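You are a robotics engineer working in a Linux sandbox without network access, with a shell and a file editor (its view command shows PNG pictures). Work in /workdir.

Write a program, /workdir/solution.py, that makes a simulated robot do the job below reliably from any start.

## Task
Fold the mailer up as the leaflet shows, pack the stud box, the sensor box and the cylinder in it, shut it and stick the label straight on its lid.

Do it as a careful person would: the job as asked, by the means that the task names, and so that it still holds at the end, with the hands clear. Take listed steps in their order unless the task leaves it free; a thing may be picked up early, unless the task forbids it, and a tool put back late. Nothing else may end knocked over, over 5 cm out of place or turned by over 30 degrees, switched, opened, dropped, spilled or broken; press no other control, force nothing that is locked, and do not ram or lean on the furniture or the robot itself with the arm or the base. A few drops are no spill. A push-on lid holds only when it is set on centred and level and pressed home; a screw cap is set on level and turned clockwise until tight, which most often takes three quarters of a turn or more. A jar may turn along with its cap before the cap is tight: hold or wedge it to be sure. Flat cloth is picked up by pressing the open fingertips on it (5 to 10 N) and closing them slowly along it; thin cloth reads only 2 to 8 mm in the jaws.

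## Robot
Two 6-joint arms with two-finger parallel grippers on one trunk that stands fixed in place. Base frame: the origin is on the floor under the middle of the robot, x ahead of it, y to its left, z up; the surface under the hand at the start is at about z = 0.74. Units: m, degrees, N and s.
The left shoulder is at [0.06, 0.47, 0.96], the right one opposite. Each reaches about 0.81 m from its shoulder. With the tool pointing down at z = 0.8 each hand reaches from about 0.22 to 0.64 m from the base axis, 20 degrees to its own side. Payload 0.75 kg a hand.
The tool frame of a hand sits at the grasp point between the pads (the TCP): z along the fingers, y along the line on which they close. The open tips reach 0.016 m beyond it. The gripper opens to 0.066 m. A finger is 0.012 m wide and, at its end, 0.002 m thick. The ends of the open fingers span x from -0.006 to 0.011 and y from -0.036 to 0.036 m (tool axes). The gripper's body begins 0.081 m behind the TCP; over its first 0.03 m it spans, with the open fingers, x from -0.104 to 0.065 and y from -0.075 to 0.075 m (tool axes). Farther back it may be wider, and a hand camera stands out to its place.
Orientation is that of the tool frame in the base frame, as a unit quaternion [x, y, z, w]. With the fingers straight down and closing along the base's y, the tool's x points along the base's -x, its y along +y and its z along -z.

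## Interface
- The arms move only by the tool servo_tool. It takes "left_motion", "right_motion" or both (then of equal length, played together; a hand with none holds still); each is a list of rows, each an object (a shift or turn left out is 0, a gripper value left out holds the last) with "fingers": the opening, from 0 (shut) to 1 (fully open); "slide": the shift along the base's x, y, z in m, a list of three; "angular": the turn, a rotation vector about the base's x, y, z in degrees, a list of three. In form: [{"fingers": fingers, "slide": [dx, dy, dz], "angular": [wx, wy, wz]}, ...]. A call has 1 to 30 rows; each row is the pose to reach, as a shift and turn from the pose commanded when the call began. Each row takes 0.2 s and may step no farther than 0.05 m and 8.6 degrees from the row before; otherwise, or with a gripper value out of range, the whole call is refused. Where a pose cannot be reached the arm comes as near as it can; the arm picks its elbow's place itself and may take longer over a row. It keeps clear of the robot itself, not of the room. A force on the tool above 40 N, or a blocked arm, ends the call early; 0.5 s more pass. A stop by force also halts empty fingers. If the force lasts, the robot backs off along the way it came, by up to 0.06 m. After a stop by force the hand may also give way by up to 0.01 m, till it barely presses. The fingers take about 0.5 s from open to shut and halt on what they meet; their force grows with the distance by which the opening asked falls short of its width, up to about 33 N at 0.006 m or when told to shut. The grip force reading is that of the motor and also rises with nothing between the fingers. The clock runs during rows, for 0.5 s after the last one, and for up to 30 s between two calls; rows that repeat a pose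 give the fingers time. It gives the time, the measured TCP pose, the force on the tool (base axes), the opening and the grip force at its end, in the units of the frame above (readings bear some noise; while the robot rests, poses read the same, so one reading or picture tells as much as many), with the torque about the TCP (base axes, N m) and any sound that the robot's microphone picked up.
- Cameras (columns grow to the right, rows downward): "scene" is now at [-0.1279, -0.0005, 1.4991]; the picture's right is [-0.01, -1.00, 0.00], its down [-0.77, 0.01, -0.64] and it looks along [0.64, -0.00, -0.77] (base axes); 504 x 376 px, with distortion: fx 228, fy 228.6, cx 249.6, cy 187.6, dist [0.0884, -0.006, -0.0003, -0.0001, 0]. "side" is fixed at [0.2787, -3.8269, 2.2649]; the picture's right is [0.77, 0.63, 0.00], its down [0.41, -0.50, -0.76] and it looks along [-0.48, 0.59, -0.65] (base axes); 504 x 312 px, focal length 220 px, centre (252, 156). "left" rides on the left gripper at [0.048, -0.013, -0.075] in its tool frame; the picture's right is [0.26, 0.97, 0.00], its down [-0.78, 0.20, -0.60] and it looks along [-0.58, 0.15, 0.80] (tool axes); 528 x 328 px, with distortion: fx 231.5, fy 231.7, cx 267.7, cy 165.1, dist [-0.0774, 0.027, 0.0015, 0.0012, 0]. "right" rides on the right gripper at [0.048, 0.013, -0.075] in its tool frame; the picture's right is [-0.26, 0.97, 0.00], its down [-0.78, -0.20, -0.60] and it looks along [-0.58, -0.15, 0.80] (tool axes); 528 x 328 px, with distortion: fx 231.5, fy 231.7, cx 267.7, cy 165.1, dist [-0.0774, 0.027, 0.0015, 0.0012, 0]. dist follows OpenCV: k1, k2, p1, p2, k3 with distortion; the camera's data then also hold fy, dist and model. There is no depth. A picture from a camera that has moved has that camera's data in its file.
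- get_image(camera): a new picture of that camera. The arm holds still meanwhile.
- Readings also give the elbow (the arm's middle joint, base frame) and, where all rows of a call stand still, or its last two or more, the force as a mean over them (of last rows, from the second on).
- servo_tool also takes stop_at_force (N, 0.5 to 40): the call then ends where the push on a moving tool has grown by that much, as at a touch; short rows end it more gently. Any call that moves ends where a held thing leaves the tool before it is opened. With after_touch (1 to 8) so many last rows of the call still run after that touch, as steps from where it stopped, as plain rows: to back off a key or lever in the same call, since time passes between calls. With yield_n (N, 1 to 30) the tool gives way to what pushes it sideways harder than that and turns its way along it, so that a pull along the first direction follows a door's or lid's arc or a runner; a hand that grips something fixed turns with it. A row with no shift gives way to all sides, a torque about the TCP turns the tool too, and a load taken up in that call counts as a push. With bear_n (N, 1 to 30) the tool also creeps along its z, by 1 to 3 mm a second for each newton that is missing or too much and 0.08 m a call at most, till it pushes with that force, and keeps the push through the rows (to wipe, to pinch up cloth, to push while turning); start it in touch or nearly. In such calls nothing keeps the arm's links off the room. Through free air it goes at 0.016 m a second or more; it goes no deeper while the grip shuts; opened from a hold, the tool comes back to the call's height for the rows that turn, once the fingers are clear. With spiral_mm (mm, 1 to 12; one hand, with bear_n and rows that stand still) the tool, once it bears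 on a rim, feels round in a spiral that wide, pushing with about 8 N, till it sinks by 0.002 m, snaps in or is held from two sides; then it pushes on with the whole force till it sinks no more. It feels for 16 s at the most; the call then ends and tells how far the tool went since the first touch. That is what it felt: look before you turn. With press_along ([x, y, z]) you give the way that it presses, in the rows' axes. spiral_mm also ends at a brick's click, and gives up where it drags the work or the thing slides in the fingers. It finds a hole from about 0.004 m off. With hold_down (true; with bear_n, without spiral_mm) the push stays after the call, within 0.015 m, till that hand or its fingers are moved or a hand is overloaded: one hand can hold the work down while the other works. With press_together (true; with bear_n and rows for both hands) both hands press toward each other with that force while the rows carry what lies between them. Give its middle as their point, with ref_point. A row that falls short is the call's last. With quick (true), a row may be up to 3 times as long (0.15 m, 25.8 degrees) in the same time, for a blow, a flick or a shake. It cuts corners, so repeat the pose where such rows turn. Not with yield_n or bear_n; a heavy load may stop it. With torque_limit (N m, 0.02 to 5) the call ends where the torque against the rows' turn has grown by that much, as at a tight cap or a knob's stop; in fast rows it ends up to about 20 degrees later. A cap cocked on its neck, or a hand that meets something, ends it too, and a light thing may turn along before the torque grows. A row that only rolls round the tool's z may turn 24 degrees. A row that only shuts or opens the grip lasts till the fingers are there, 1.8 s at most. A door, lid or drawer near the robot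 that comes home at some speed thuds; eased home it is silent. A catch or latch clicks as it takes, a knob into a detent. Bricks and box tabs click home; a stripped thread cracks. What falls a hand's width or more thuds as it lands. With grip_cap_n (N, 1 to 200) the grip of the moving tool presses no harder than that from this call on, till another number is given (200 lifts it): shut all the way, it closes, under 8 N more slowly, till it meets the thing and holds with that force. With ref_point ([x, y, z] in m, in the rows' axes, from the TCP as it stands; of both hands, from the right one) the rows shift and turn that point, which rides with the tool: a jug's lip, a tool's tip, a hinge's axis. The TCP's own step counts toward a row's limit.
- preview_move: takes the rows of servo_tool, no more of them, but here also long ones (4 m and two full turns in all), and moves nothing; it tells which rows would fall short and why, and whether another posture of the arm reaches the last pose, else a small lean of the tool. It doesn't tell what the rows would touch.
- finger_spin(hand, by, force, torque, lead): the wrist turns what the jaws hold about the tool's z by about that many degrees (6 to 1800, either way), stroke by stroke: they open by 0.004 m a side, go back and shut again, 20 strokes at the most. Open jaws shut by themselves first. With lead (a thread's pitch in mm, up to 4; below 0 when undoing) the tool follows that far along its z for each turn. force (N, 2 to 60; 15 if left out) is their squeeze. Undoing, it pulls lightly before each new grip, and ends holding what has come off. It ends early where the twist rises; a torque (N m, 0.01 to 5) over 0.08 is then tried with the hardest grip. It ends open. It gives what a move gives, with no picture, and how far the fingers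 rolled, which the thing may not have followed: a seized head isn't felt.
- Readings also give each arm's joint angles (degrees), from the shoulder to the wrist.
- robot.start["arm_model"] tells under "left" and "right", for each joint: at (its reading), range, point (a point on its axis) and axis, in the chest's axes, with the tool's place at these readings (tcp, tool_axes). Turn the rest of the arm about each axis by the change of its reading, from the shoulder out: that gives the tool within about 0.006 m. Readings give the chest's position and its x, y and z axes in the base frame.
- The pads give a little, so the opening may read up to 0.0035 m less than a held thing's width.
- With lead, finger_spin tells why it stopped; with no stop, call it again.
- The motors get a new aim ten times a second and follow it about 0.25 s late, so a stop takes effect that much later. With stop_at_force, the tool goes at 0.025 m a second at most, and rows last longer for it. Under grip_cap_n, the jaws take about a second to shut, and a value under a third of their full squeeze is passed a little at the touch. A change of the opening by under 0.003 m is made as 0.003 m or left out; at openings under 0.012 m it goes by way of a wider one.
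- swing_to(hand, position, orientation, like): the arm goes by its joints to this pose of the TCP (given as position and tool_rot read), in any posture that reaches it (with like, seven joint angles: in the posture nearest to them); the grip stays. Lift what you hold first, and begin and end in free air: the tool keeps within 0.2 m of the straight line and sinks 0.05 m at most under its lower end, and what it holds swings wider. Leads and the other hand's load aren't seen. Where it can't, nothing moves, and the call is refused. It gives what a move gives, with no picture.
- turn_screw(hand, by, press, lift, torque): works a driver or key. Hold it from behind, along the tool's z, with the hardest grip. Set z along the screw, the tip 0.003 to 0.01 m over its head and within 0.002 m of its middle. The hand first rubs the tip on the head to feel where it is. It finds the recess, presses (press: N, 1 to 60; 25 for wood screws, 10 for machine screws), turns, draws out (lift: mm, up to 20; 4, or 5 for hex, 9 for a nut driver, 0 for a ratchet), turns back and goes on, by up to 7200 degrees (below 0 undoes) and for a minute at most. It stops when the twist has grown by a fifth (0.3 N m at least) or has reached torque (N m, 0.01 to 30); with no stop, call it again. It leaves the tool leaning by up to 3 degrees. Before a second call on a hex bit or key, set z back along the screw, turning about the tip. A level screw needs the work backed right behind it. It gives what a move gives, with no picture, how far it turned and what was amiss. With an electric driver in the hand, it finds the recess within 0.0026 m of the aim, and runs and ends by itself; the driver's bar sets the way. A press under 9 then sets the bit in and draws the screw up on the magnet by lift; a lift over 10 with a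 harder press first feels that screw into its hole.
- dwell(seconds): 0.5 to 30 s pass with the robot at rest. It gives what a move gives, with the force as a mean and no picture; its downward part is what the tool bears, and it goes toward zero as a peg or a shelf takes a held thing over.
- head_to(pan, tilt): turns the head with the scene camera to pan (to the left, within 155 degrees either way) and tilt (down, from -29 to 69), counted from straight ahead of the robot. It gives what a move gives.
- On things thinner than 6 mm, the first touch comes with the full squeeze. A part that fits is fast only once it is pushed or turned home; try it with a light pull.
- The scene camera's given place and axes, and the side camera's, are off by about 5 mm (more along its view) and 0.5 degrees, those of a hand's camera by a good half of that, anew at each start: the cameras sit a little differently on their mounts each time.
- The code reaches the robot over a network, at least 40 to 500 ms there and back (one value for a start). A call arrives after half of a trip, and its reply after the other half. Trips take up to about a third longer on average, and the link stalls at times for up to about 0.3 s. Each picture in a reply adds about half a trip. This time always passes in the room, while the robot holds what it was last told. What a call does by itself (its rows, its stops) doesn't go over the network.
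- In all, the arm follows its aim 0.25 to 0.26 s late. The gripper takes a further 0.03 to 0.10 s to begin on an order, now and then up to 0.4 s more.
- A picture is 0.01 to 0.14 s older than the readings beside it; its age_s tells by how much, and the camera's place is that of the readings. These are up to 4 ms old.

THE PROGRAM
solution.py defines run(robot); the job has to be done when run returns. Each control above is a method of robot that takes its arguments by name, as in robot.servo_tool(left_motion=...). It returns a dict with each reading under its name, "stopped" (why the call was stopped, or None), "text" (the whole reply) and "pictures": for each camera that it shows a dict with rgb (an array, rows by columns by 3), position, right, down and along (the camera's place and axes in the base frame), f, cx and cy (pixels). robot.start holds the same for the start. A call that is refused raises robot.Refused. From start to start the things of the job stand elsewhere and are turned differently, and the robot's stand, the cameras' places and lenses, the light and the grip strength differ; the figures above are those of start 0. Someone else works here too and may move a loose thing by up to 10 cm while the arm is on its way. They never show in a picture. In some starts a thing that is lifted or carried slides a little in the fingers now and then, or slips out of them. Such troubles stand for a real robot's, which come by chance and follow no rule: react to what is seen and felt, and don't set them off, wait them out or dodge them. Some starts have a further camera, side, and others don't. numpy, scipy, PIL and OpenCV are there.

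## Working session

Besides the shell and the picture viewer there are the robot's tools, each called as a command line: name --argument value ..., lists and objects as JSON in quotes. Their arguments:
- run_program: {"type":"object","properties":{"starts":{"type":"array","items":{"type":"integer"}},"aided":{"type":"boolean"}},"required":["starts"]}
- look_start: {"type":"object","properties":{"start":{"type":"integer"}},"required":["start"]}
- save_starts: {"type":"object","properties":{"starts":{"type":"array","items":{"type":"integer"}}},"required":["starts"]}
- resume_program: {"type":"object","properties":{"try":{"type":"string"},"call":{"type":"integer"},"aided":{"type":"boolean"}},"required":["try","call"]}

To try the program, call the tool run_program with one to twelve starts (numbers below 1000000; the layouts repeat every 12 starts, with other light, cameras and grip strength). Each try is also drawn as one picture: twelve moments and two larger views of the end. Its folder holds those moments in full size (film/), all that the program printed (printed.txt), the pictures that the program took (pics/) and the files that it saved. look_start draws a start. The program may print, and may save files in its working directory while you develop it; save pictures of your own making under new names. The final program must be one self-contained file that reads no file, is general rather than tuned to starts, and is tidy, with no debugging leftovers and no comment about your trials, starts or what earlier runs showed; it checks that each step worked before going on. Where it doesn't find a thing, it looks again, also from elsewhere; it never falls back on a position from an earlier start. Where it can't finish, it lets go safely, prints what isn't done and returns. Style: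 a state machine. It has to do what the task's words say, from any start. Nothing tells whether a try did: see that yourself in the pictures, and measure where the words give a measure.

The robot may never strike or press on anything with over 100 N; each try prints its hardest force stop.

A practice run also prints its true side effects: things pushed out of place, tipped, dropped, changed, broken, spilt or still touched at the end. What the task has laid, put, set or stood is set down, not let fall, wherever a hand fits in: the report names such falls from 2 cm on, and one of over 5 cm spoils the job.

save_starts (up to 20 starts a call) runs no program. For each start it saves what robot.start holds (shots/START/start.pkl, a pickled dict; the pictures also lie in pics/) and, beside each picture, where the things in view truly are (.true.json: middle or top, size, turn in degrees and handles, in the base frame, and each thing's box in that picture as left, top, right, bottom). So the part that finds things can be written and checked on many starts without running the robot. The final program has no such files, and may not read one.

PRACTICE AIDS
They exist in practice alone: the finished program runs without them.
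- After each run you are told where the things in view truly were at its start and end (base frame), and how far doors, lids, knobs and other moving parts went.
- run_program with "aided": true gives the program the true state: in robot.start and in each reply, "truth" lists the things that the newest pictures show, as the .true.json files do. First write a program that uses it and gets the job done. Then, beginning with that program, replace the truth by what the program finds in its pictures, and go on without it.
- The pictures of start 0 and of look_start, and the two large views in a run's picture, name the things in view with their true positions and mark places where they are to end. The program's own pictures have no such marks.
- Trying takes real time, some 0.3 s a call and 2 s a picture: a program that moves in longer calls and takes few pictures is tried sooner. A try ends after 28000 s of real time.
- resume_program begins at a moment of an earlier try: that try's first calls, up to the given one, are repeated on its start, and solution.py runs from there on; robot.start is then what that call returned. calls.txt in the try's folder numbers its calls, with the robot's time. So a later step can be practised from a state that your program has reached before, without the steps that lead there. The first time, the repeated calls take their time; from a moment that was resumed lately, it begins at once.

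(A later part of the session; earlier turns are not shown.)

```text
truly, at the start (base frame, m): mailer middle [0.295, 0.027, 0.741], turned -82.0 degrees; stud box middle [0.332, 0.475, 0.749], turned 17.0 degrees; mailer inside top [0.299, 0.028, 0.743], turned -82.0 degrees; sensor box middle [0.39, 0.316, 0.748], turned 6.0 degrees; cylinder middle [0.604, 0.239, 0.748], turned -170.0 degrees; label middle [0.482, -0.27, 0.815], turned -108.0 degrees; mailer right outer wall middle [0.314, -0.101, 0.741], turned to -0.0 degrees (shut 90.0, open 0.0); mailer front wall middle [0.208, 0.014, 0.741], turned to 0.0 degrees (shut 90.0, open 0.0); mailer back wall middle [0.382, 0.04, 0.741], turned to -0.0 degrees (shut 90.0, open 0.0); mailer right front ear middle [0.227, -0.104, 0.741], turned to -0.0 degrees (shut 90.0, open 0.0); mailer right back ear middle [0.398, -0.079, 0.741], turned to 0.0 degrees (shut 90.0, open 0.0); mailer right wall top middle [0.319, -0.136, 0.741], turned to 0.0 degrees (shut 90.0, open 0.0); mailer right inner wall middle [0.324, -0.17, 0.741], turned to 0.0 degrees (shut 90.0, open 0.0); mailer left outer wall middle [0.276, 0.156, 0.741], turned to -0.0 degrees (shut 90.0, open 0.0); mailer left back ear middle [0.363, 0.159, 0.741], turned to 0.0 degrees (shut 90.0, open 0.0); mailer lid middle [0.467, 0.053, 0.741], turned to -0.0 degrees (shut 90.0, open 0.0)
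truly, at the end (base frame, m): mailer middle [0.36, 0.075, 0.741], turned -91.0 degrees; mailer inside top [0.364, 0.074, 0.743], turned -91.0 degrees; label middle [0.359, 0.054, 0.804], turned -91.0 degrees; mailer left wall top middle [0.362, 0.17, 0.805], turned to 89.1 degrees (shut 90.0, open 0.0); mailer left outer wall middle [0.362, 0.173, 0.773], turned to 89.6 degrees (shut 90.0, open 0.0); mailer left inner wall middle [0.362, 0.166, 0.774], turned to 90.3 degrees (shut 90.0, open 0.0); mailer left lid wing middle [0.363, 0.159, 0.779], turned to 97.2 degrees (shut 90.0, open 0.0); label feeder middle [0.525, -0.283, 0.777], turned -108.0 degrees; orange sensor plug middle [0.531, -0.573, 0.765], turned -90.0 degrees; mailer lid middle [0.36, 0.074, 0.802], turned to 91.5 degrees (shut 90.0, open 0.0); mailer front wall middle [0.303, 0.076, 0.773], turned to 89.4 degrees (shut 90.0, open 0.0); mailer back wall middle [0.416, 0.073, 0.773], turned to 90.9 degrees (shut 90.0, open 0.0)
truly, parts that move: mailer right outer wall turns from 90 (shut) to 0 (open) degrees: -0 at the start, -0 to 90.4 on the way, 89.6 at the end; mailer front wall turns from 90 (shut) to 0 (open) degrees: 0 at the start, 0 to 151.8 on the way, 89.4 at the end; mailer back wall turns from 90 (shut) to 0 (open) degrees: -0 at the start, -0 to 130 on the way, 90.9 at the end; mailer right front ear turns from 90 (shut) to 0 (open) degrees: -0 at the start, -41.6 to 147.8 on the way, 89.5 at the end; mailer right back ear turns from 90 (shut) to 0 (open) degrees: 0 at the start, -25.3 to 136.9 on the way, 89.5 at the end; mailer right wall top turns from 90 (shut) to 0 (open) degrees: 0 at the start, 0 to 99.2 on the way, 90.5 at the end; mailer right inner wall turns from 90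 (shut) to 0 (open) degrees: 0 at the start, -6.9 to 109.2 on the way, 88.8 at the end; mailer left outer wall turns from 90 (shut) to 0 (open) degrees: -0 at the start, -0 to 93.1 on the way, 89.6 at the end

start 184: the program ran to its end; ended at 1178 s after 635 calls; force stops 0; side effects: none; picture: runs/105_start184/film.png
truly, at the start (base frame, m): mailer middle [0.293, 0.146, 0.741], turned -59.0 degrees; stud box middle [0.257, 0.369, 0.749], turned -54.0 degrees; mailer inside top [0.296, 0.148, 0.743], turned -59.0 degrees; sensor box middle [0.321, 0.484, 0.748], turned 52.0 degrees; cylinder middle [0.541, 0.376, 0.748], turned -81.0 degrees; label middle [0.262, -0.262, 0.815], turned -103.0 degrees; mailer right front ear middle [0.28, -0.001, 0.741], turned to -0.0 degrees (shut 90.0, open 0.0); mailer right outer wall middle [0.359, 0.034, 0.741], turned to -0.0 degrees (shut 90.0, open 0.0); mailer front wall middle [0.217, 0.101, 0.741], turned to 0.0 degrees (shut 90.0, open 0.0); mailer right wall top middle [0.377, 0.004, 0.741], turned to 0.0 degrees (shut 90.0, open 0.0); mailer right inner wall middle [0.395, -0.025, 0.741], turned to 0.0 degrees (shut 90.0, open 0.0); mailer right back ear middle [0.428, 0.087, 0.741], turned to 0.0 degrees (shut 90.0, open 0.0); mailer back wall middle [0.368, 0.191, 0.741], turned to -0.0 degrees (shut 90.0, open 0.0); mailer left outer wall middle [0.226, 0.258, 0.741], turned to -0.0 degrees (shut 90.0, open 0.0); mailer right lid wing middle [0.499, 0.141, 0.741], turned to 0.0 degrees (shut 90.0, open 0.0); mailer lid middle [0.442, 0.235, 0.741], turned to -0.0 degrees (shut 90.0, open 0.0)
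truly, at the end (base frame, m): mailer middle [0.35, 0.076, 0.741], turned -89.0 degrees; mailer inside top [0.354, 0.076, 0.743], turned -89.0 degrees; label middle [0.348, 0.055, 0.804], turned -88.0 degrees; label feeder middle [0.305, -0.273, 0.777], turned -103.0 degrees; mailer left wall top middle [0.349, 0.171, 0.805], turned to 89.7 degrees (shut 90.0, open 0.0); mailer left outer wall middle [0.349, 0.175, 0.773], turned to 89.6 degrees (shut 90.0, open 0.0); orange sensor plug middle [0.531, -0.523, 0.765], turned -90.0 degrees; mailer left lid wing middle [0.35, 0.161, 0.779], turned to 95.2 degrees (shut 90.0, open 0.0); orange sensor plug middle [0.531, -0.577, 0.765], turned -90.0 degrees; mailer lid middle [0.351, 0.076, 0.802], turned to 91.5 degrees (shut 90.0, open 0.0); mailer front wall middle [0.293, 0.076, 0.773], turned to 89.4 degrees (shut 90.0, open 0.0); mailer back wall middle [0.406, 0.077, 0.773], turned to 90.9 degrees (shut 90.0, open 0.0); yellow sensor lead middle [0.617, -0.55, 0.754]; orange sensor plug middle [0.531, -0.723, 0.765], turned -90.0 degrees
truly, parts that move: mailer right front ear turns from 90 (shut) to 0 (open) degrees: -0 at the start, -40.6 to 150.8 on the way, 89.5 at the end; mailer right outer wall turns from 90 (shut) to 0 (open) degrees: -0 at the start, -0.1 to 90.4 on the way, 89.6 at the end; mailer front wall turns from 90 (shut) to 0 (open) degrees: 0 at the start, 0 to 151.6 on the way, 89.4 at the end; mailer right wall top turns from 90 (shut) to 0 (open) degrees: 0 at the start, -3.7 to 98.7 on the way, 89.5 at the end; mailer right inner wall turns from 90 (shut) to 0 (open) degrees: 0 at the start, -0.1 to 110 on the way, 89.9 at the end; mailer right back ear turns from 90 (shut) to 0 (open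) degrees: 0 at the start, -45.2 to 140.3 on the way, 89.5 at the end; mailer back wall turns from 90 (shut) to 0 (open) degrees: -0 at the start, -0 to 131.9 on the way, 90.9 at the end; mailer left outer wall turns from 90 (shut) to 0 (open) degrees: -0 at the start, -0 to 92.4 on the way, 89.6 at the end

start 185: the program ran to its end; ended at 1183 s after 678 calls; force stops 0; side effects: none; picture: runs/105_start185/film.png
truly, at the start (base frame, m): mailer middle [0.357, 0.131, 0.741], turned -115.0 degrees; stud box middle [0.568, 0.302, 0.749], turned 151.0 degrees; mailer inside top [0.361, 0.129, 0.743], turned -115.0 degrees; sensor box middle [0.306, 0.442, 0.748], turned 177.0 degrees; cylinder middle [0.535, 0.471, 0.748], turned -60.0 degrees; label middle [0.393, -0.263, 0.815], turned -88.0 degrees; mailer right wall top middle [0.287, -0.018, 0.741], turned to 0.0 degrees (shut 90.0, open 0.0); mailer right outer wall middle [0.302, 0.013, 0.741], turned to -0.0 degrees (shut 90.0, open 0.0); mailer right inner wall middle [0.273, -0.049, 0.741], turned to 0.0 degrees (shut 90.0, open 0.0); mailer right front ear middle [0.228, 0.059, 0.741], turned to -0.0 degrees (shut 90.0, open 0.0); mailer right back ear middle [0.385, -0.014, 0.741], turned to 0.0 degrees (shut 90.0, open 0.0); mailer front wall middle [0.278, 0.168, 0.741], turned to 0.0 degrees (shut 90.0, open 0.0); mailer back wall middle [0.437, 0.094, 0.741], turned to -0.0 degrees (shut 90.0, open 0.0); mailer right lid wing middle [0.469, -0.043, 0.741], turned to 0.0 degrees (shut 90.0, open 0.0); mailer lid middle [0.515, 0.057, 0.741], turned to -0.0 degrees (shut 90.0, open 0.0); mailer left inner wall middle [0.442, 0.311, 0.741], turned to 0.0 degrees (shut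 90.0, open 0.0)
truly, at the end (base frame, m): mailer middle [0.343, 0.067, 0.741], turned -88.0 degrees; stud box middle [0.346, 0.065, 0.752], turned -177.0 degrees; mailer inside top [0.347, 0.068, 0.743], turned -88.0 degrees; label middle [0.343, 0.047, 0.804], turned -89.0 degrees; label feeder middle [0.438, -0.261, 0.777], turned -88.0 degrees; mailer left wall top middle [0.34, 0.163, 0.805], turned to 89.5 degrees (shut 90.0, open 0.0); mailer left outer wall middle [0.34, 0.166, 0.773], turned to 89.6 degrees (shut 90.0, open 0.0); mailer left inner wall middle [0.341, 0.159, 0.774], turned to 89.8 degrees (shut 90.0, open 0.0); mailer left lid wing middle [0.342, 0.153, 0.779], turned to 94.5 degrees (shut 90.0, open 0.0); orange sensor plug middle [0.581, -0.523, 0.765], turned -90.0 degrees; orange sensor plug middle [0.581, -0.577, 0.765], turned -90.0 degrees; mailer lid middle [0.344, 0.067, 0.802], turned to 91.5 degrees (shut 90.0, open 0.0); mailer front wall middle [0.286, 0.066, 0.773], turned to 89.4 degrees (shut 90.0, open 0.0); mailer tuck flap middle [0.289, 0.066, 0.772], turned to 88.1 degrees (shut 90.0, open 0.0); orange sensor plug middle [0.581, -0.623, 0.765], turned -90.0 degrees; mailer back wall middle [0.399, 0.069, 0.773], turned to 90.9 degrees (shut 90.0, open 0.0)
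truly, parts that move: mailer right wall top turns from 90 (shut) to 0 (open) degrees: 0 at the start, -3.6 to 98.9 on the way, 91 at the end; mailer right outer wall turns from 90 (shut) to 0 (open) degrees: -0 at the start, -0.1 to 90.4 on the way, 89.6 at the end; mailer right inner wall turns from 90 (shut) to 0 (open) degrees: 0 at the start, -0.1 to 109.6 on the way, 88.3 at the end; mailer right front ear turns from 90 (shut) to 0 (open) degrees: -0 at the start, -34.9 to 150.6 on the way, 89.5 at the end; mailer right back ear turns from 90 (shut) to 0 (open) degrees: 0 at the start, -33.8 to 139.9 on the way, 89.5 at the end; mailer front wall turns from 90 (shut) to 0 (open) degrees: 0 at the start, 0 to 150.1 on the way, 89.4 at the end; mailer back wall turns from 90 (shut) to 0 (open) degrees: -0 at the start, -0 to 131 on the way, 90.9 at the end; mailer right lid wing turns from 90 (shut) to 0 (open) degrees: 0 at the start, -1.4 to 172 on the way, 95.1 at the end

start 186: the program ran to its end; ended at 1234 s after 700 calls; force stops 0; side effects: none; picture: runs/105_start186/film.png
truly, at the start (base frame, m): mailer middle [0.353, 0.106, 0.741], turned -125.0 degrees; stud box middle [0.276, 0.437, 0.749], turned -68.0 degrees; mailer inside top [0.356, 0.103, 0.743], turned -125.0 degrees; sensor box middle [0.508, 0.457, 0.748], turned -5.0 degrees; cylinder middle [0.37, 0.335, 0.748], turned 152.0 degrees; label middle [0.529, -0.3, 0.815], turned -53.0 degrees; mailer right outer wall middle [0.278, -0.001, 0.741], turned to -0.0 degrees (shut 90.0, open 0.0); mailer right wall top middle [0.258, -0.03, 0.741], turned to 0.0 degrees (shut 90.0, open 0.0); mailer right front ear middle [0.213, 0.057, 0.741], turned to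 -0.0 degrees (shut 90.0, open 0.0); mailer right back ear middle [0.355, -0.042, 0.741], turned to 0.0 degrees (shut 90.0, open 0.0); mailer right inner wall middle [0.239, -0.058, 0.741], turned to 0.0 degrees (shut 90.0, open 0.0); mailer front wall middle [0.281, 0.156, 0.741], turned to 0.0 degrees (shut 90.0, open 0.0); mailer back wall middle [0.425, 0.055, 0.741], turned to -0.0 degrees (shut 90.0, open 0.0); mailer left front ear middle [0.35, 0.254, 0.741], turned to -0.0 degrees (shut 90.0, open 0.0); mailer right lid wing middle [0.433, -0.085, 0.741], turned to 0.0 degrees (shut 90.0, open 0.0); mailer left inner wall middle [0.466, 0.269, 0.741], turned to 0.0 degrees (shut 90.0, open 0.0)
truly, at the end (base frame, m): mailer middle [0.381, 0.08, 0.741], turned -91.0 degrees; mailer inside top [0.385, 0.08, 0.743], turned -91.0 degrees; label middle [0.376, 0.056, 0.804], turned -91.0 degrees; mailer left wall top middle [0.382, 0.175, 0.805], turned to 86.4 degrees (shut 90.0, open 0.0); mailer left outer wall middle [0.383, 0.178, 0.773], turned to 89.6 degrees (shut 90.0, open 0.0); mailer left inner wall middle [0.382, 0.171, 0.774], turned to 93.0 degrees (shut 90.0, open 0.0); orange sensor plug middle [0.531, -0.573, 0.765], turned -90.0 degrees; label feeder middle [0.565, -0.273, 0.777], turned -54.0 degrees; mailer lid middle [0.382, 0.08, 0.802], turned to 91.5 degrees (shut 90.0, open 0.0); mailer front wall middle [0.325, 0.081, 0.773], turned to 89.4 degrees (shut 90.0, open 0.0); mailer back wall middle [0.437, 0.079, 0.773], turned to 90.9 degrees (shut 90.0, open 0.0)
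truly, parts that move: mailer right outer wall turns from 90 (shut) to 0 (open) degrees: -0 at the start, -0 to 90.4 on the way, 89.6 at the end; mailer right wall top turns from 90 (shut) to 0 (open) degrees: 0 at the start, -3.5 to 99 on the way, 89.8 at the end; mailer right front ear turns from 90 (shut) to 0 (open) degrees: -0 at the start, -37.8 to 147 on the way, 89.5 at the end; mailer right back ear turns from 90 (shut) to 0 (open) degrees: 0 at the start, -27.2 to 143 on the way, 89.5 at the end; mailer right inner wall turns from 90 (shut) to 0 (open) degrees: 0 at the start, -0.1 to 110.6 on the way, 89.5 at the end; mailer front wall turns from 90 (shut) to 0 (open) degrees: 0 at the start, 0 to 150.9 on the way, 89.4 at the end; mailer back wall turns from 90 (shut) to 0 (open) degrees: -0 at the start, -0 to 130.1 on the way, 90.9 at the end; mailer left front ear turns from 90 (shut) to 0 (open) degrees: -0 at the start, -37.8 to 150.3 on the way, 89.5 at the end
pack: a move was cut short (stopped in row 3 (left hand): the held thing left the tool; the commanded pose is now the measured one)

start 187: the program ran to its end; ended at 1441 s after 778 calls; force stops 0; side effects: none; picture: runs/105_start187/film.png
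truly, at the start (base frame, m): mailer middle [0.318, 0.061, 0.741], turned -108.0 degrees; stud box middle [0.356, 0.418, 0.749], turned 167.0 degrees; mailer inside top [0.322, 0.06, 0.743], turned -108.0 degrees; sensor box middle [0.47, 0.433, 0.748], turned -75.0 degrees; cylinder middle [0.462, 0.315, 0.748], turned 156.0 degrees; label middle [0.329, -0.281, 0.815], turned -82.0 degrees; mailer right outer wall middle [0.279, -0.063, 0.741], turned to -0.0 degrees (shut 90.0, open 0.0); mailer front wall middle [0.234, 0.088, 0.741], turned to 0.0 degrees (shut 90.0, open 0.0); mailer back wall middle [0.402, 0.035, 0.741], turned to -0.0 degrees (shut 90.0, open 0.0); mailer right wall top middle [0.268, -0.096, 0.741], turned to 0.0 degrees (shut 90.0, open 0.0); mailer right back ear middle [0.364, -0.079, 0.741], turned to 0.0 degrees (shut 90.0, open 0.0); mailer right inner wall middle [0.258, -0.128, 0.741], turned to 0.0 degrees (shut 90.0, open 0.0); mailer left outer wall middle [0.357, 0.185, 0.741], turned to -0.0 degrees (shut 90.0, open 0.0); mailer left front ear middle [0.272, 0.202, 0.741], turned to -0.0 degrees (shut 90.0, open 0.0); mailer lid middle [0.484, 0.009, 0.741], turned to -0.0 degrees (shut 90.0, open 0.0); mailer right lid wing middle [0.451, -0.097, 0.741], turned to 0.0 degrees (shut 90.0, open 0.0)
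truly, at the end (base frame, m): mailer middle [0.337, 0.072, 0.741], turned -86.0 degrees; mailer inside top [0.341, 0.072, 0.743], turned -86.0 degrees; label middle [0.338, 0.052, 0.804], turned -86.0 degrees; label feeder middle [0.374, -0.275, 0.777], turned -82.0 degrees; mailer left wall top middle [0.33, 0.167, 0.804], turned to 91.9 degrees (shut 90.0, open 0.0); orange sensor plug middle [0.531, -0.523, 0.765], turned -90.0 degrees; mailer left outer wall middle [0.33, 0.17, 0.773], turned to 89.6 degrees (shut 90.0, open 0.0); mailer left inner wall middle [0.33, 0.163, 0.773], turned to 87.5 degrees (shut 90.0, open 0.0); mailer left lid wing middle [0.332, 0.156, 0.779], turned to 94.9 degrees (shut 90.0, open 0.0); orange sensor plug middle [0.531, -0.577, 0.765], turned -90.0 degrees; mailer lid middle [0.337, 0.072, 0.802], turned to 91.5 degrees (shut 90.0, open 0.0); mailer front wall middle [0.28, 0.067, 0.773], turned to 89.4 degrees (shut 90.0, open 0.0); yellow sensor lead middle [0.617, -0.55, 0.754]; mailer back wall middle [0.393, 0.076, 0.773], turned to 90.9 degrees (shut 90.0, open 0.0); mailer right wall top middle [0.344, -0.023, 0.805], turned to 89.0 degrees (shut 90.0, open 0.0); orange sensor plug middle [0.531, -0.723, 0.765], turned -90.0 degrees
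truly, parts that move: mailer right outer wall turns from 90 (shut) to 0 (open) degrees: -0 at the start, -0.1 to 90.4 on the way, 89.6 at the end; mailer front wall turns from 90 (shut) to 0 (open) degrees: 0 at the start, 0 to 150.4 on the way, 89.4 at the end; mailer back wall turns from 90 (shut) to 0 (open) degrees: -0 at the start, -0 to 133.5 on the way, 90.9 at the end; mailer right wall top turns from 90 (shut) to 0 (open) degrees: 0 at the start, -1.3 to 99.2 on the way, 89 at the end; mailer right back ear turns from 90 (shut) to 0 (open) degrees: 0 at the start, -28.6 to 142 on the way, 89.5 at the end; mailer right inner wall turns from 90 (shut) to 0 (open) degrees: 0 at the start, -0.1 to 108.7 on the way, 90.3 at the end; mailer left outer wall turns from 90 (shut) to 0 (open) degrees: -0 at the start, -0 to 91.8 on the way, 89.6 at the end; mailer left front ear turns from 90 (shut) to 0 (open) degrees: -0 at the start, -36.1 to 154.8 on the way, 89.5 at the end
pack: the cylinder could not be gripped
pack: the cylinder could not be gripped

start 188: the program ran to its end; ended at 1114 s after 609 calls; force stops 0; side effects: none; picture: runs/105_start188/film.png
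truly, at the start (base frame, m): mailer middle [0.322, 0.077, 0.741], turned -45.0 degrees; stud box middle [0.286, 0.408, 0.749], turned -96.0 degrees; mailer inside top [0.324, 0.079, 0.743], turned -45.0 degrees; sensor box middle [0.374, 0.439, 0.748], turned 115.0 degrees; cylinder middle [0.496, 0.471, 0.748], turned -9.0 degrees; label middle [0.491, -0.303, 0.815], turned -74.0 degrees; mailer front wall middle [0.26, 0.014, 0.741], turned to 0.0 degrees (shut 90.0, open 0.0); mailer right front ear middle [0.346, -0.069, 0.741], turned to -0.0 degrees (shut 90.0, open 0.0); mailer left lid wing middle [0.366, 0.278, 0.741], turned to 0.0 degrees (shut 90.0, open 0.0); mailer right outer wall middle [0.414, -0.015, 0.741], turned to -0.0 degrees (shut 90.0, open 0.0); mailer right wall top middle [0.439, -0.039, 0.741], turned to 0.0 degrees (shut 90.0, open 0.0); mailer back wall middle [0.384, 0.139, 0.741], turned to -0.0 degrees (shut 90.0, open 0.0); mailer right inner wall middle [0.463, -0.063, 0.741], turned to 0.0 degrees (shut 90.0, open 0.0); mailer tuck flap middle [0.502, 0.26, 0.741], turned to -0.0 degrees (shut 90.0, open 0.0); mailer left outer wall middle [0.229, 0.168, 0.741], turned to -0.0 degrees (shut 90.0, open 0.0); mailer right back ear middle [0.468, 0.054, 0.741], turned to 0.0 degrees (shut 90.0, open 0.0)
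truly, at the end (base frame, m): mailer middle [0.349, 0.08, 0.741], turned -92.0 degrees; mailer inside top [0.353, 0.08, 0.743], turned -92.0 degrees; label middle [0.35, 0.059, 0.804], turned -92.0 degrees; mailer left wall top middle [0.352, 0.175, 0.805], turned to 89.8 degrees (shut 90.0, open 0.0); mailer left outer wall middle [0.352, 0.179, 0.773], turned to 89.6 degrees (shut 90.0, open 0.0); mailer left inner wall middle [0.352, 0.172, 0.774], turned to 89.6 degrees (shut 90.0, open 0.0); mailer left lid wing middle [0.353, 0.165, 0.779], turned to 95.3 degrees (shut 90.0, open 0.0); orange sensor plug middle [0.531, -0.573, 0.765], turned -90.0 degrees; label feeder middle [0.534, -0.291, 0.777], turned -74.0 degrees; mailer lid middle [0.35, 0.08, 0.802], turned to 91.5 degrees (shut 90.0, open 0.0); mailer front wall middle [0.292, 0.082, 0.773], turned to 89.4 degrees (shut 90.0, open 0.0); mailer back wall middle [0.405, 0.079, 0.773], turned to 90.9 degrees (shut 90.0, open 0.0)
truly, parts that move: mailer front wall turns from 90 (shut) to 0 (open) degrees: 0 at the start, 0 to 149.9 on the way, 89.4 at the end; mailer right front ear turns from 90 (shut) to 0 (open) degrees: -0 at the start, -33.8 to 148.5 on the way, 89.5 at the end; mailer left lid wing turns from 90 (shut) to 0 (open) degrees: 0 at the start, -15.8 to 172 on the way, 95.3 at the end; mailer right outer wall turns from 90 (shut) to 0 (open) degrees: -0 at the start, -0 to 90.4 on the way, 89.6 at the end; mailer right wall top turns from 90 (shut) to 0 (open) degrees: 0 at the start, -3.6 to 98.9 on the way, 90 at the end; mailer back wall turns from 90 (shut) to 0 (open) degrees: -0 at the start, -0 to 133.1 on the way, 90.9 at the end; mailer right inner wall turns from 90 (shut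) to 0 (open) degrees: 0 at the start, 0 to 110.3 on the way, 89.4 at the end; mailer tuck flap turns from 90 (shut) to 0 (open) degrees: -0 at the start, -2.4 to 134.8 on the way, 88.1 at the end

start 189: the program ran to its end; ended at 1209 s after 615 calls; force stops 0; side effects: none; picture: runs/105_start189/film.png
truly, at the start (base frame, m): mailer middle [0.34, 0.113, 0.741], turned -105.0 degrees; stud box middle [0.487, 0.424, 0.749], turned -35.0 degrees; mailer inside top [0.343, 0.112, 0.743], turned -105.0 degrees; sensor box middle [0.281, 0.397, 0.748], turned -134.0 degrees; cylinder middle [0.52, 0.246, 0.748], turned -135.0 degrees; label middle [0.311, -0.324, 0.815], turned -88.0 degrees; mailer right outer wall middle [0.305, -0.012, 0.741], turned to -0.0 degrees (shut 90.0, open 0.0); mailer right wall top middle [0.296, -0.046, 0.741], turned to 0.0 degrees (shut 90.0, open 0.0); mailer right front ear middle [0.224, 0.02, 0.741], turned to -0.0 degrees (shut 90.0, open 0.0); mailer right inner wall middle [0.287, -0.079, 0.741], turned to 0.0 degrees (shut 90.0, open 0.0); mailer right back ear middle [0.392, -0.025, 0.741], turned to 0.0 degrees (shut 90.0, open 0.0); mailer front wall middle [0.255, 0.136, 0.741], turned to 0.0 degrees (shut 90.0, open 0.0); mailer left inner wall middle [0.392, 0.305, 0.741], turned to 0.0 degrees (shut 90.0, open 0.0); mailer back wall middle [0.425, 0.09, 0.741], turned to -0.0 degrees (shut 90.0, open 0.0); mailer left wall top middle [0.383, 0.272, 0.741], turned to 0.0 degrees (shut 90.0, open 0.0); mailer left outer wall middle [0.374, 0.239, 0.741], turned to -0.0 degrees (shut 90.0, open 0.0)
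truly, at the end (base frame, m): label middle [0.349, 0.063, 0.804], turned -95.0 degrees; label feeder middle [0.356, -0.323, 0.777], turned -88.0 degrees; mailer left wall top middle [0.359, 0.18, 0.804], turned to 91.4 degrees (shut 90.0, open 0.0); mailer left outer wall middle [0.359, 0.183, 0.773], turned to 89.6 degrees (shut 90.0, open 0.0); mailer left inner wall middle [0.359, 0.176, 0.773], turned to 87.9 degrees (shut 90.0, open 0.0); mailer left lid wing middle [0.359, 0.169, 0.779], turned to 95.4 degrees (shut 90.0, open 0.0); orange sensor plug middle [0.532, -0.573, 0.765], turned -90.0 degrees; mailer lid middle [0.353, 0.085, 0.802], turned to 91.5 degrees (shut 90.0, open 0.0); mailer front wall middle [0.295, 0.089, 0.773], turned to 89.4 degrees (shut 90.0, open 0.0); mailer back wall middle [0.408, 0.081, 0.773], turned to 90.9 degrees (shut 90.0, open 0.0)
truly, parts that move: mailer right outer wall turns from 90 (shut) to 0 (open) degrees: -0 at the start, -0 to 90.4 on the way, 89.6 at the end; mailer right wall top turns from 90 (shut) to 0 (open) degrees: 0 at the start, 0 to 99.5 on the way, 90.7 at the end; mailer right front ear turns from 90 (shut) to 0 (open) degrees: -0 at the start, -33.4 to 148.1 on the way, 89.5 at the end; mailer right inner wall turns from 90 (shut) to 0 (open) degrees: 0 at the start, -2.9 to 106.6 on the way, 88.6 at the end; mailer right back ear turns from 90 (shut) to 0 (open) degrees: 0 at the start, -24.5 to 137 on the way, 89.5 at the end; mailer front wall turns from 90 (shut) to 0 (open) degrees: 0 at the start, 0 to 149.8 on the way, 89.4 at the end; mailer left inner wall turns from 90 (shut) to 0 (open) degrees: 0 at the start, -4.5 to 107.8 on the way, 87.9 at the end; mailer back wall turns from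 90 (shut) to 0 (open) degrees: -0 at the start, -0 to 146.7 on the way, 90.9 at the end

start 190: the program ran to its end; ended at 1477 s after 688 calls; force stops 0; side effects: none; picture: runs/105_start190/film.png
truly, at the start (base frame, m): mailer middle [0.317, 0.01, 0.741], turned -98.0 degrees; stud box middle [0.335, 0.35, 0.749], turned -84.0 degrees; mailer inside top [0.321, 0.01, 0.743], turned -98.0 degrees; sensor box middle [0.548, 0.226, 0.748], turned 166.0 degrees; cylinder middle [0.428, 0.443, 0.748], turned 1.0 degrees; label middle [0.412, -0.266, 0.815], turned -126.0 degrees; mailer back wall middle [0.404, -0.002, 0.741], turned to -0.0 degrees (shut 90.0, open 0.0); mailer right back ear middle [0.386, -0.12, 0.741], turned to 0.0 degrees (shut 90.0, open 0.0); mailer right outer wall middle [0.299, -0.118, 0.741], turned to -0.0 degrees (shut 90.0, open 0.0); mailer front wall middle [0.23, 0.023, 0.741], turned to 0.0 degrees (shut 90.0, open 0.0); mailer lid middle [0.489, -0.014, 0.741], turned to -0.0 degrees (shut 90.0, open 0.0); mailer right wall top middle [0.294, -0.153, 0.741], turned to 0.0 degrees (shut 90.0, open 0.0); mailer left back ear middle [0.419, 0.117, 0.741], turned to 0.0 degrees (shut 90.0, open 0.0); mailer right front ear middle [0.214, -0.096, 0.741], turned to -0.0 degrees (shut 90.0, open 0.0); mailer left outer wall middle [0.335, 0.139, 0.741], turned to -0.0 degrees (shut 90.0, open 0.0); mailer right lid wing middle [0.474, -0.123, 0.741], turned to 0.0 degrees (shut 90.0, open 0.0)
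truly, at the end (base frame, m): mailer middle [0.35, 0.079, 0.741], turned -89.0 degrees; mailer inside top [0.354, 0.08, 0.743], turned -89.0 degrees; label middle [0.351, 0.061, 0.804], turned -88.0 degrees; label feeder middle [0.449, -0.292, 0.777], turned -125.0 degrees; mailer left wall top middle [0.348, 0.175, 0.805], turned to 89.9 degrees (shut 90.0, open 0.0); mailer left outer wall middle [0.348, 0.178, 0.773], turned to 89.6 degrees (shut 90.0, open 0.0); mailer left lid wing middle [0.349, 0.165, 0.779], turned to 92.9 degrees (shut 90.0, open 0.0); orange sensor plug middle [0.532, -0.573, 0.765], turned -90.0 degrees; mailer lid middle [0.35, 0.079, 0.802], turned to 91.5 degrees (shut 90.0, open 0.0); mailer front wall middle [0.293, 0.078, 0.773], turned to 89.4 degrees (shut 90.0, open 0.0); mailer back wall middle [0.406, 0.081, 0.773], turned to 90.9 degrees (shut 90.0, open 0.0)
truly, parts that move: mailer back wall turns from 90 (shut) to 0 (open) degrees: -0 at the start, -0 to 134.3 on the way, 90.9 at the end; mailer right back ear turns from 90 (shut) to 0 (open) degrees: 0 at the start, -21.3 to 137.9 on the way, 89.5 at the end; mailer right outer wall turns from 90 (shut) to 0 (open) degrees: -0 at the start, -0 to 90.4 on the way, 89.6 at the end; mailer front wall turns from 90 (shut) to 0 (open) degrees: 0 at the start, 0 to 151.2 on the way, 89.4 at the end; mailer lid turns from 90 (shut) to 0 (open) degrees: -0 at the start, -79.3 to 91.5 on the way, 91.5 at the end; mailer right wall top turns from 90 (shut) to 0 (open) degrees: 0 at the start, 0 to 99 on the way, 89.4 at the end; mailer left back ear turns from 90 (shut) to 0 (open) degrees: 0 at the start, -21.3 to 144.9 on the way, 89.5 at the end; mailer right front ear turns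 from 90 (shut) to 0 (open) degrees: -0 at the start, -39.1 to 150.8 on the way, 89.5 at the end

start 191: the program ran to its end; ended at 1192 s after 685 calls; force stops 0; side effects: none; picture: runs/105_start191/film.png
truly, at the start (base frame, m): mailer middle [0.307, 0.045, 0.741], turned -88.0 degrees; stud box middle [0.276, 0.355, 0.749], turned -68.0 degrees; mailer inside top [0.311, 0.045, 0.743], turned -88.0 degrees; sensor box middle [0.373, 0.356, 0.748], turned -68.0 degrees; cylinder middle [0.478, 0.301, 0.748], turned -88.0 degrees; label middle [0.282, -0.276, 0.815], turned -82.0 degrees; mailer left inner wall middle [0.302, 0.244, 0.741], turned to 0.0 degrees (shut 90.0, open 0.0); mailer right back ear middle [0.397, -0.073, 0.741], turned to 0.0 degrees (shut 90.0, open 0.0); mailer right outer wall middle [0.311, -0.085, 0.741], turned to -0.0 degrees (shut 90.0, open 0.0); mailer left wall top middle [0.303, 0.209, 0.741], turned to 0.0 degrees (shut 90.0, open 0.0); mailer right wall top middle [0.312, -0.12, 0.741], turned to 0.0 degrees (shut 90.0, open 0.0); mailer back wall middle [0.396, 0.047, 0.741], turned to -0.0 degrees (shut 90.0, open 0.0); mailer right inner wall middle [0.313, -0.154, 0.741], turned to 0.0 degrees (shut 90.0, open 0.0); mailer left back ear middle [0.391, 0.167, 0.741], turned to 0.0 degrees (shut 90.0, open 0.0); mailer left outer wall middle [0.304, 0.175, 0.741], turned to -0.0 degrees (shut 90.0, open 0.0); mailer right front ear middle [0.224, -0.078, 0.741], turned to -0.0 degrees (shut 90.0, open 0.0)
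truly, at the end (base frame, m): mailer middle [0.362, 0.084, 0.741], turned -91.0 degrees; mailer inside top [0.366, 0.084, 0.743], turned -91.0 degrees; sensor box middle [0.365, 0.137, 0.751], turned 0.0 degrees; cylinder middle [0.368, 0.023, 0.751], turned -3.0 degrees; label middle [0.359, 0.064, 0.804], turned -90.0 degrees; label feeder middle [0.327, -0.27, 0.777], turned -82.0 degrees; mailer left wall top middle [0.363, 0.18, 0.805], turned to 88.7 degrees (shut 90.0, open 0.0); mailer left front ear middle [0.332, 0.18, 0.772], turned to 89.5 degrees (shut 90.0, open 0.0); mailer left outer wall middle [0.364, 0.183, 0.773], turned to 89.6 degrees (shut 90.0, open 0.0); mailer left inner wall middle [0.363, 0.176, 0.774], turned to 90.7 degrees (shut 90.0, open 0.0); mailer left lid wing middle [0.365, 0.169, 0.779], turned to 95.0 degrees (shut 90.0, open 0.0); mailer left back ear middle [0.394, 0.179, 0.771], turned to 89.5 degrees (shut 90.0, open 0.0); orange sensor plug middle [0.531, -0.573, 0.765], turned -90.0 degrees; mailer lid middle [0.362, 0.084, 0.802], turned to 91.5 degrees (shut 90.0, open 0.0); mailer front wall middle [0.305, 0.085, 0.773], turned to 89.4 degrees (shut 90.0, open 0.0); mailer tuck flap middle [0.308, 0.085, 0.772], turned to 88.1 degrees (shut 90.0, open 0.0)
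truly, parts that move: mailer left inner wall turns from 90 (shut) to 0 (open) degrees: 0 at the start, 0 to 110.4 on the way, 90.7 at the end; mailer right back ear turns from 90 (shut) to 0 (open) degrees: 0 at the start, -50.7 to 144.1 on the way, 89.5 at the end; mailer right outer wall turns from 90 (shut) to 0 (open) degrees: -0 at the start, -0.1 to 90.4 on the way, 89.6 at the end; mailer left wall top turns from 90 (shut) to 0 (open) degrees: 0 at the start, -3 to 98.4 on the way, 88.7 at the end; mailer right wall top turns from 90 (shut) to 0 (open) degrees: 0 at the start, -3 to 99 on the way, 90 at the end; mailer back wall turns from 90 (shut) to 0 (open) degrees: -0 at the start, -0 to 132.8 on the way, 90.9 at the end; mailer right inner wall turns from 90 (shut) to 0 (open) degrees: 0 at the start, -0.1 to 110.4 on the way, 89.3 at the end; mailer left back ear turns from 90 (shut) to 0 (open) degrees: 0 at the start, -50.7 to 142.8 on the way, 89.5 at the end
```

```bash
cd /workdir && python3 dev/check.py 105
```

```text
(no output)
```

View /workdir/pics/packed.png

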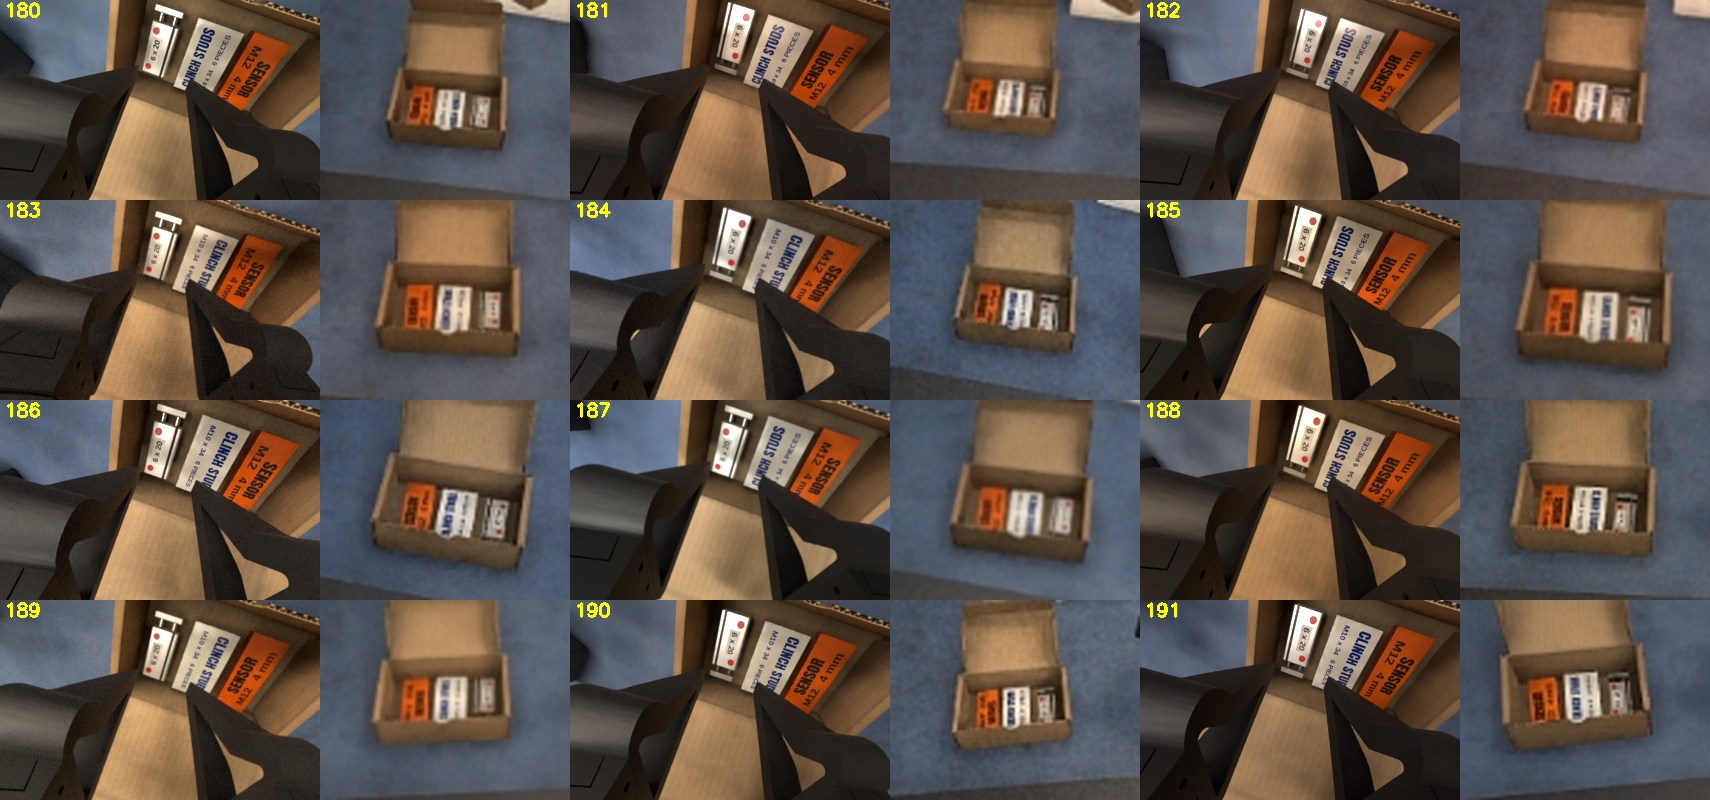

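View /workdir/pics/finished.png

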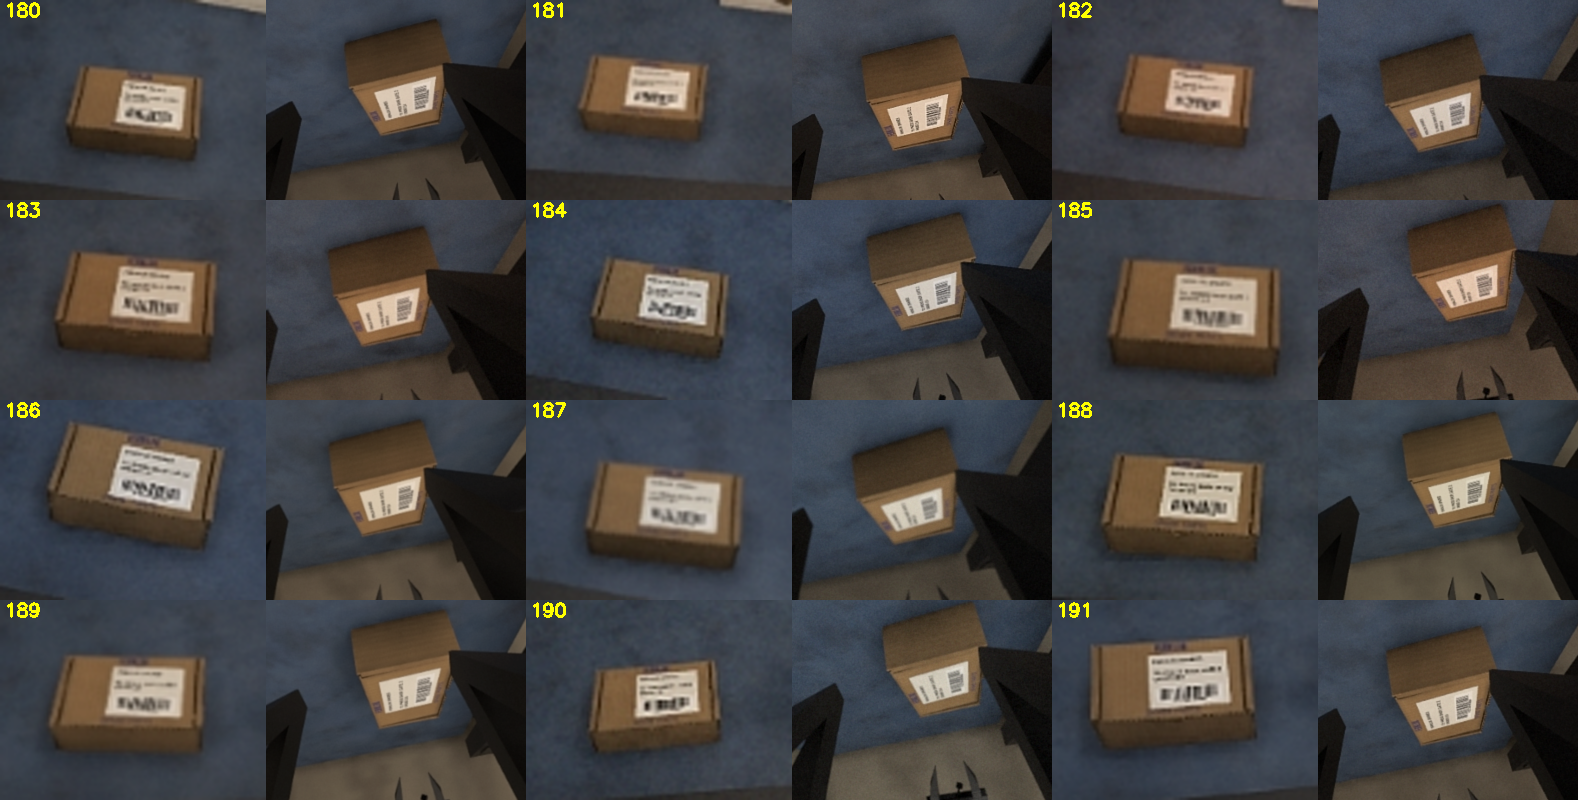

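```bash
cd /workdir && ls runs/105_start187 && wc -l runs/105_start187/calls.txt && sed -n 1,3p runs/105_start187/calls.txt | cut -c1-200 && ls runs/105_start187/pics/*.png | sed 's/.*\///; s/.png//' | tr '\n' ' ' | cut -c1-3000
```

```text
calls.txt
film
film.png
pics
printed.txt
solution.py
778 runs/105_start187/calls.txt
1 2.1 s servo_tool
2 7.1 s servo_tool
3 7.3 s get_image
000_left 000_right 000_scene 000_side 004_scene 005_scene 007_left 010_left 012_left 015_left 017_left 021_right 024_right 026_right 029_right 031_right 034_scene 035_scene 036_scene 039_left 041_left 044_left 048_left 054_left 069_left 073_scene 074_left 075_right 091_scene 092_left 093_right 102_scene 103_left 104_right 118_scene 119_left 120_right 126_scene 127_left 128_right 143_scene 144_left 145_right 160_scene 161_left 162_right 168_scene 169_left 170_right 182_scene 183_left 184_right 204_scene 205_left 206_right 211_scene 212_left 213_right 220_scene 221_left 222_right 229_scene 230_left 231_right 241_scene 242_left 243_right 250_scene 251_left 252_right 259_scene 260_left 261_right 272_scene 273_left 274_right 285_scene 286_left 287_right 309_scene 310_left 311_right 315_scene 316_left 317_right 328_scene 329_left 330_right 337_scene 338_left 339_right 368_scene 369_left 370_right 375_scene 376_left 377_right 387_scene 388_left 389_right 401_scene 402_left 403_right 425_scene 426_left 427_right 455_scene 456_left 457_right 464_scene 465_left 466_right 469_left 473_left 478_scene 479_left 480_right 482_left 490_left 493_left 496_left 501_scene 502_left 503_right 505_left 513_left 516_left 521_left 525_left 528_left 531_left 537_left 542_left 545_left 549_left 559_scene 560_left 561_right 564_left 567_left 570_left 574_left 577_left 580_left 584_left 587_left 592_left 603_scene 604_left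 605_right 609_left 612_left 614_left 626_left 629_left 633_left 638_left 644_scene 645_left 646_right 648_left 656_left 662_scene 663_left 664_right 676_scene 677_left 678_right 688_scene 689_left 690_right 700_scene 701_left 702_right 724_scene 725_left 726_right 729_scene 732_right 741_right 745_scene 746_left 747_right 748_scene 749_left 764_scene 765_left 766_right 767_scene 768_left 769_right 808_scene 809_left 810_right 811_scene 812_left 813_right 
```

```bash
cd /workdir && cat src/45_eyes.py | sed -n 1,150p
```

```text
# ---------------------------------------------------------------- keeping track of the things

class Eyes:
    """Takes pictures and brings the bench's beliefs up to date."""

    def __init__(self, hands, bench):
        self.hands, self.bench = hands, bench
        self.balances, self.scene_error = {}, np.zeros(6)

    def shoot(self, name):
        picture = self.hands.robot.get_image(camera=name)['pictures'][name]
        if name not in self.balances:
            self.balances[name] = View(picture, self.hands.arms, name).bench_balance()
        view = View(picture, self.hands.arms, name, self.balances[name])
        if name == 'scene':
            view.camera = nudged(view.given, self.scene_error)
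        return view

    def posed(self, place):
        return mailer_frames(place, self.bench.folds)

    def find_blank(self, views):
        """Seeks the mailer all over the bench. Gives its place, or None."""
        share, place = MAILER.seek(self.posed, Place(0.36, 0.08, 0), views, (180, 240), 8, np.arange(-72, 73, 4))
        return MAILER.refine(self.posed, place, views, (10, 6, 4, 3)) if share > 0.35 else None

    def calibrate(self, views):
        """Finds the errors of the arms and cameras from many views of the mailer at rest."""
        arms, place = self.hands.arms, self.bench.mailer.place
        mounts = {side: fit_mount([view for view in views if view.name == side]) for side in SIDES}
        for rough in (True, False):
            sightings = []
            for view in views:
                (c, R), weights, match = fit_camera(view, self.posed(place), rough)
                sightings += [(view, (place.local(c), place.R.T @ R), weights)] * (match > 25)
            if min(sum(view.name == side for view, _, _ in sightings) for side in SIDES) < 3:
                raise Trouble('the hand cameras do not see the mailer')
            cals, self.scene_error, place = fit_errors(arms, self.scene_error, sightings, place, mounts)
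            for side in SIDES:
                arms[side].cal = cals[side].copy()
            for view in views:
                view.camera = view.arm.camera(view.q) if view.arm else nudged(view.given, self.scene_error)
        self.bench.mailer.place = place

    def see_mailer(self, changed):
        """Finds the mailer's place and folds; `changed` gives the former angles of folds that should just have changed."""
        bench, views = self.bench, [self.shoot(name) for name in ('scene', *SIDES)]
        colours = [view.colour('card') for view in views]

        def match(place, folds):
            frames = mailer_frames(place, folds)
            return sum(MAILER.match(frames, view, colour) for view, colour in zip(views, colours))

        guesses, before, hoped = [], {**bench.folds, **changed}, dict(bench.folds)
        for folds in (hoped, before) if hoped != before else (hoped,):
            pose = functools.partial(mailer_frames, folds=folds)
            found = MAILER.seek(pose, bench.mailer.place, views[:1], (120, 120), 6, np.arange(-40, 41, 4))[1]
            for place, trust in ((bench.mailer.place, 12), (found, 0)):
                place = MAILER.refine(pose, place, views, (8, 5, 3))
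                guesses.append((match(place, folds) + trust, place, folds))
        _, place, folds = max(guesses, key=lambda guess: guess[0])

        def doubt(name, angle):
            return min(abs(angle - hoped[name]), abs(angle - before[name]) + 8) / 12

        for steps in (np.arange(-45, 46, 5), np.arange(-18, 19, 3)):
            for name in [name for name in PANELS if name in changed and 'top' not in name]:
                tried = [{**folds, name: folds[name] + step} for step in steps]
                if name == 'back':
                    tried += [{**option, 'lid': folds['lid'] - step} for option, step in zip(tried, steps)]
                folds = max(tried, key=lambda option: match(place, option) - doubt(name, option[name]))
        loose = [name for name in PANELS if name in changed or abs(folds[name]) > 4 and name not in bench.locked]

        def unpack(x):
            return place.shifted(*x[:3]), {**folds, **dict(zip(loose, x[3:]))}

        x = MAILER.fit(lambda x: mailer_frames(*unpack(x)), [0, 0, 0] + [folds[name] for name in loose],
                       [0.005, 0.005, 3] + [8 if name in changed else 3 for name in loose], views, (7, 4, 3, 2))[0]
        place, folds = unpack(x)
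        if match(place, folds) < 25:
            raise Trouble('the mailer is not to be seen')
        bench.mailer.place = place
        bench.folds.update(folds)

    def find_item(self, name, views, around, reach=(8, 8)):
        """Seeks an item, flat or on edge, within reach of the place where it is expected. Gives its place, or None."""
        others, found = self.bench.blocks(without=[name, 'bench', 'deck', *PANELS]), []
        views = [view.without(others.values()) for view in views]
        for size, doubt in zip(stances(name), (0, 0.25)):
            shape = ITEM_SHAPES[size]
            rough = shape.seek(shape.at, around, views, reach, 8, np.arange(-90, 90, 15))[1]
            for (start, trust), view in itertools.product(((around, 0.05), (rough, 0)), views):
                share, place = shape.seek(shape.at, start, [view], (24, 24), 4, np.arange(-24, 25, 6))
                found += [(share + trust - doubt, shape, place, view)] * bool(share > 0.3)
        if not found:
            return None
        _, shape, place, view = max(found, key=lambda option: option[0])
        return shape.refine(shape.at, place, [view], (6, 4, 2, 2))

    def find_held(self, size, side, grip):
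        """How far (mm) an item has slid along itself and upward in a hand; `grip` is its own pose in the tool frame."""
        shape, view = ITEM_SHAPES[size], self.shoot(side)
        p, R = view.arm.pose()

        def frames(x):
            axes = R @ grip[1] @ rot('y', x[2])
            return axes @ shape.turns, p + R @ (grip[0] + grip[1] @ [x[0], x[3], x[1]] * MM) + shape.middles * MM @ axes.T

        colour = cv2.morphologyEx(view.colour(shape.colour), cv2.MORPH_CLOSE, np.ones((31, 31)))
        rough = max(itertools.product(range(-16, 17, 4), (-8, -4, 0), [0], [0]),
                    key=lambda x: shape.match(frames(x), view, colour) - 0.2 * np.hypot(*x[:2]))
        return shape.fit(frames, np.array(rough, float), [5, 3, 3, 1], [view], (5, 3, 2), play=[1e-4] * 6)[0][:2]

    def find_label(self, views, around=Place(0.42, -0.30, 0, FEEDER_HEIGHT * MM), reach=200):
        """Seeks the label at the height of a place and within reach of it. Gives its place, or None."""
        views = [view.without([self.bench.blocks()['leaflet']]) for view in views] if reach > 30 else views
        share, place = LABEL_SHAPE.seek(LABEL_SHAPE.at, around, views, (reach, reach), 4, np.linspace(-1, 1, 25) * min(reach, 60))
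        found = share > (0.55 if reach > 30 else 0.4)
        return LABEL_SHAPE.refine(LABEL_SHAPE.at, place, views, (6, 4, 2, 2)) if found else None

    def find_label_close(self, view, around):
        """Finds the label from a hand that is beside it, where its height is as much in doubt as its place."""
        def frames(x):
            return LABEL_SHAPE.at(around.shifted(*x))

        fits = []
        for rise in np.arange(-12, 13, 4) * MM:
            share, place = LABEL_SHAPE.seek(LABEL_SHAPE.at, around.shifted(0, 0, 0, rise), [view], (21, 21), 3, np.arange(-12, 13, 3))
            if share > 0.35:
                start = [place.x - around.x, place.y - around.y, place.angle - around.angle, rise]
                fits.append(LABEL_SHAPE.fit(frames, np.zeros(4), [0.01, 0.01, 5, 0.005], [view], (6, 4, 2, 2, 2), start)[0])
        return around.shifted(*max(fits, key=lambda x: LABEL_SHAPE.match(frames(x), view, view.colour('white')))) if fits else None

    def find_held_label(self, views, around, grip):
        """Seeks the label as it droops from fingers at a point over a place. Gives the place under it, or None."""
        level = unit(grip * [1, 1, 0])

        def frames(place, droop=17, roll=0):
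            turn = spin(np.radians(droop) * np.cross(level, [0, 0, 1]) + np.radians(roll) * level)
            return (place.R @ turn)[None], place.world(grip - turn @ (grip * [1, 1, 0]))[None]

        share, place = LABEL_SHAPE.seek(frames, around, views, (24, 24), 4, np.arange(-24, 25, 2))
        x = LABEL_SHAPE.fit(lambda x: frames(place.shifted(*x[:4]), *x[4:]), np.array([0, 0, 0, 0, 17.0, 0]),
                            [0.01, 0.01, 5, 0.002, 4, 4], views, (8, 6, 4, 2))[0]
        return place.shifted(*x[:3]) if share > 0.3 else None
```

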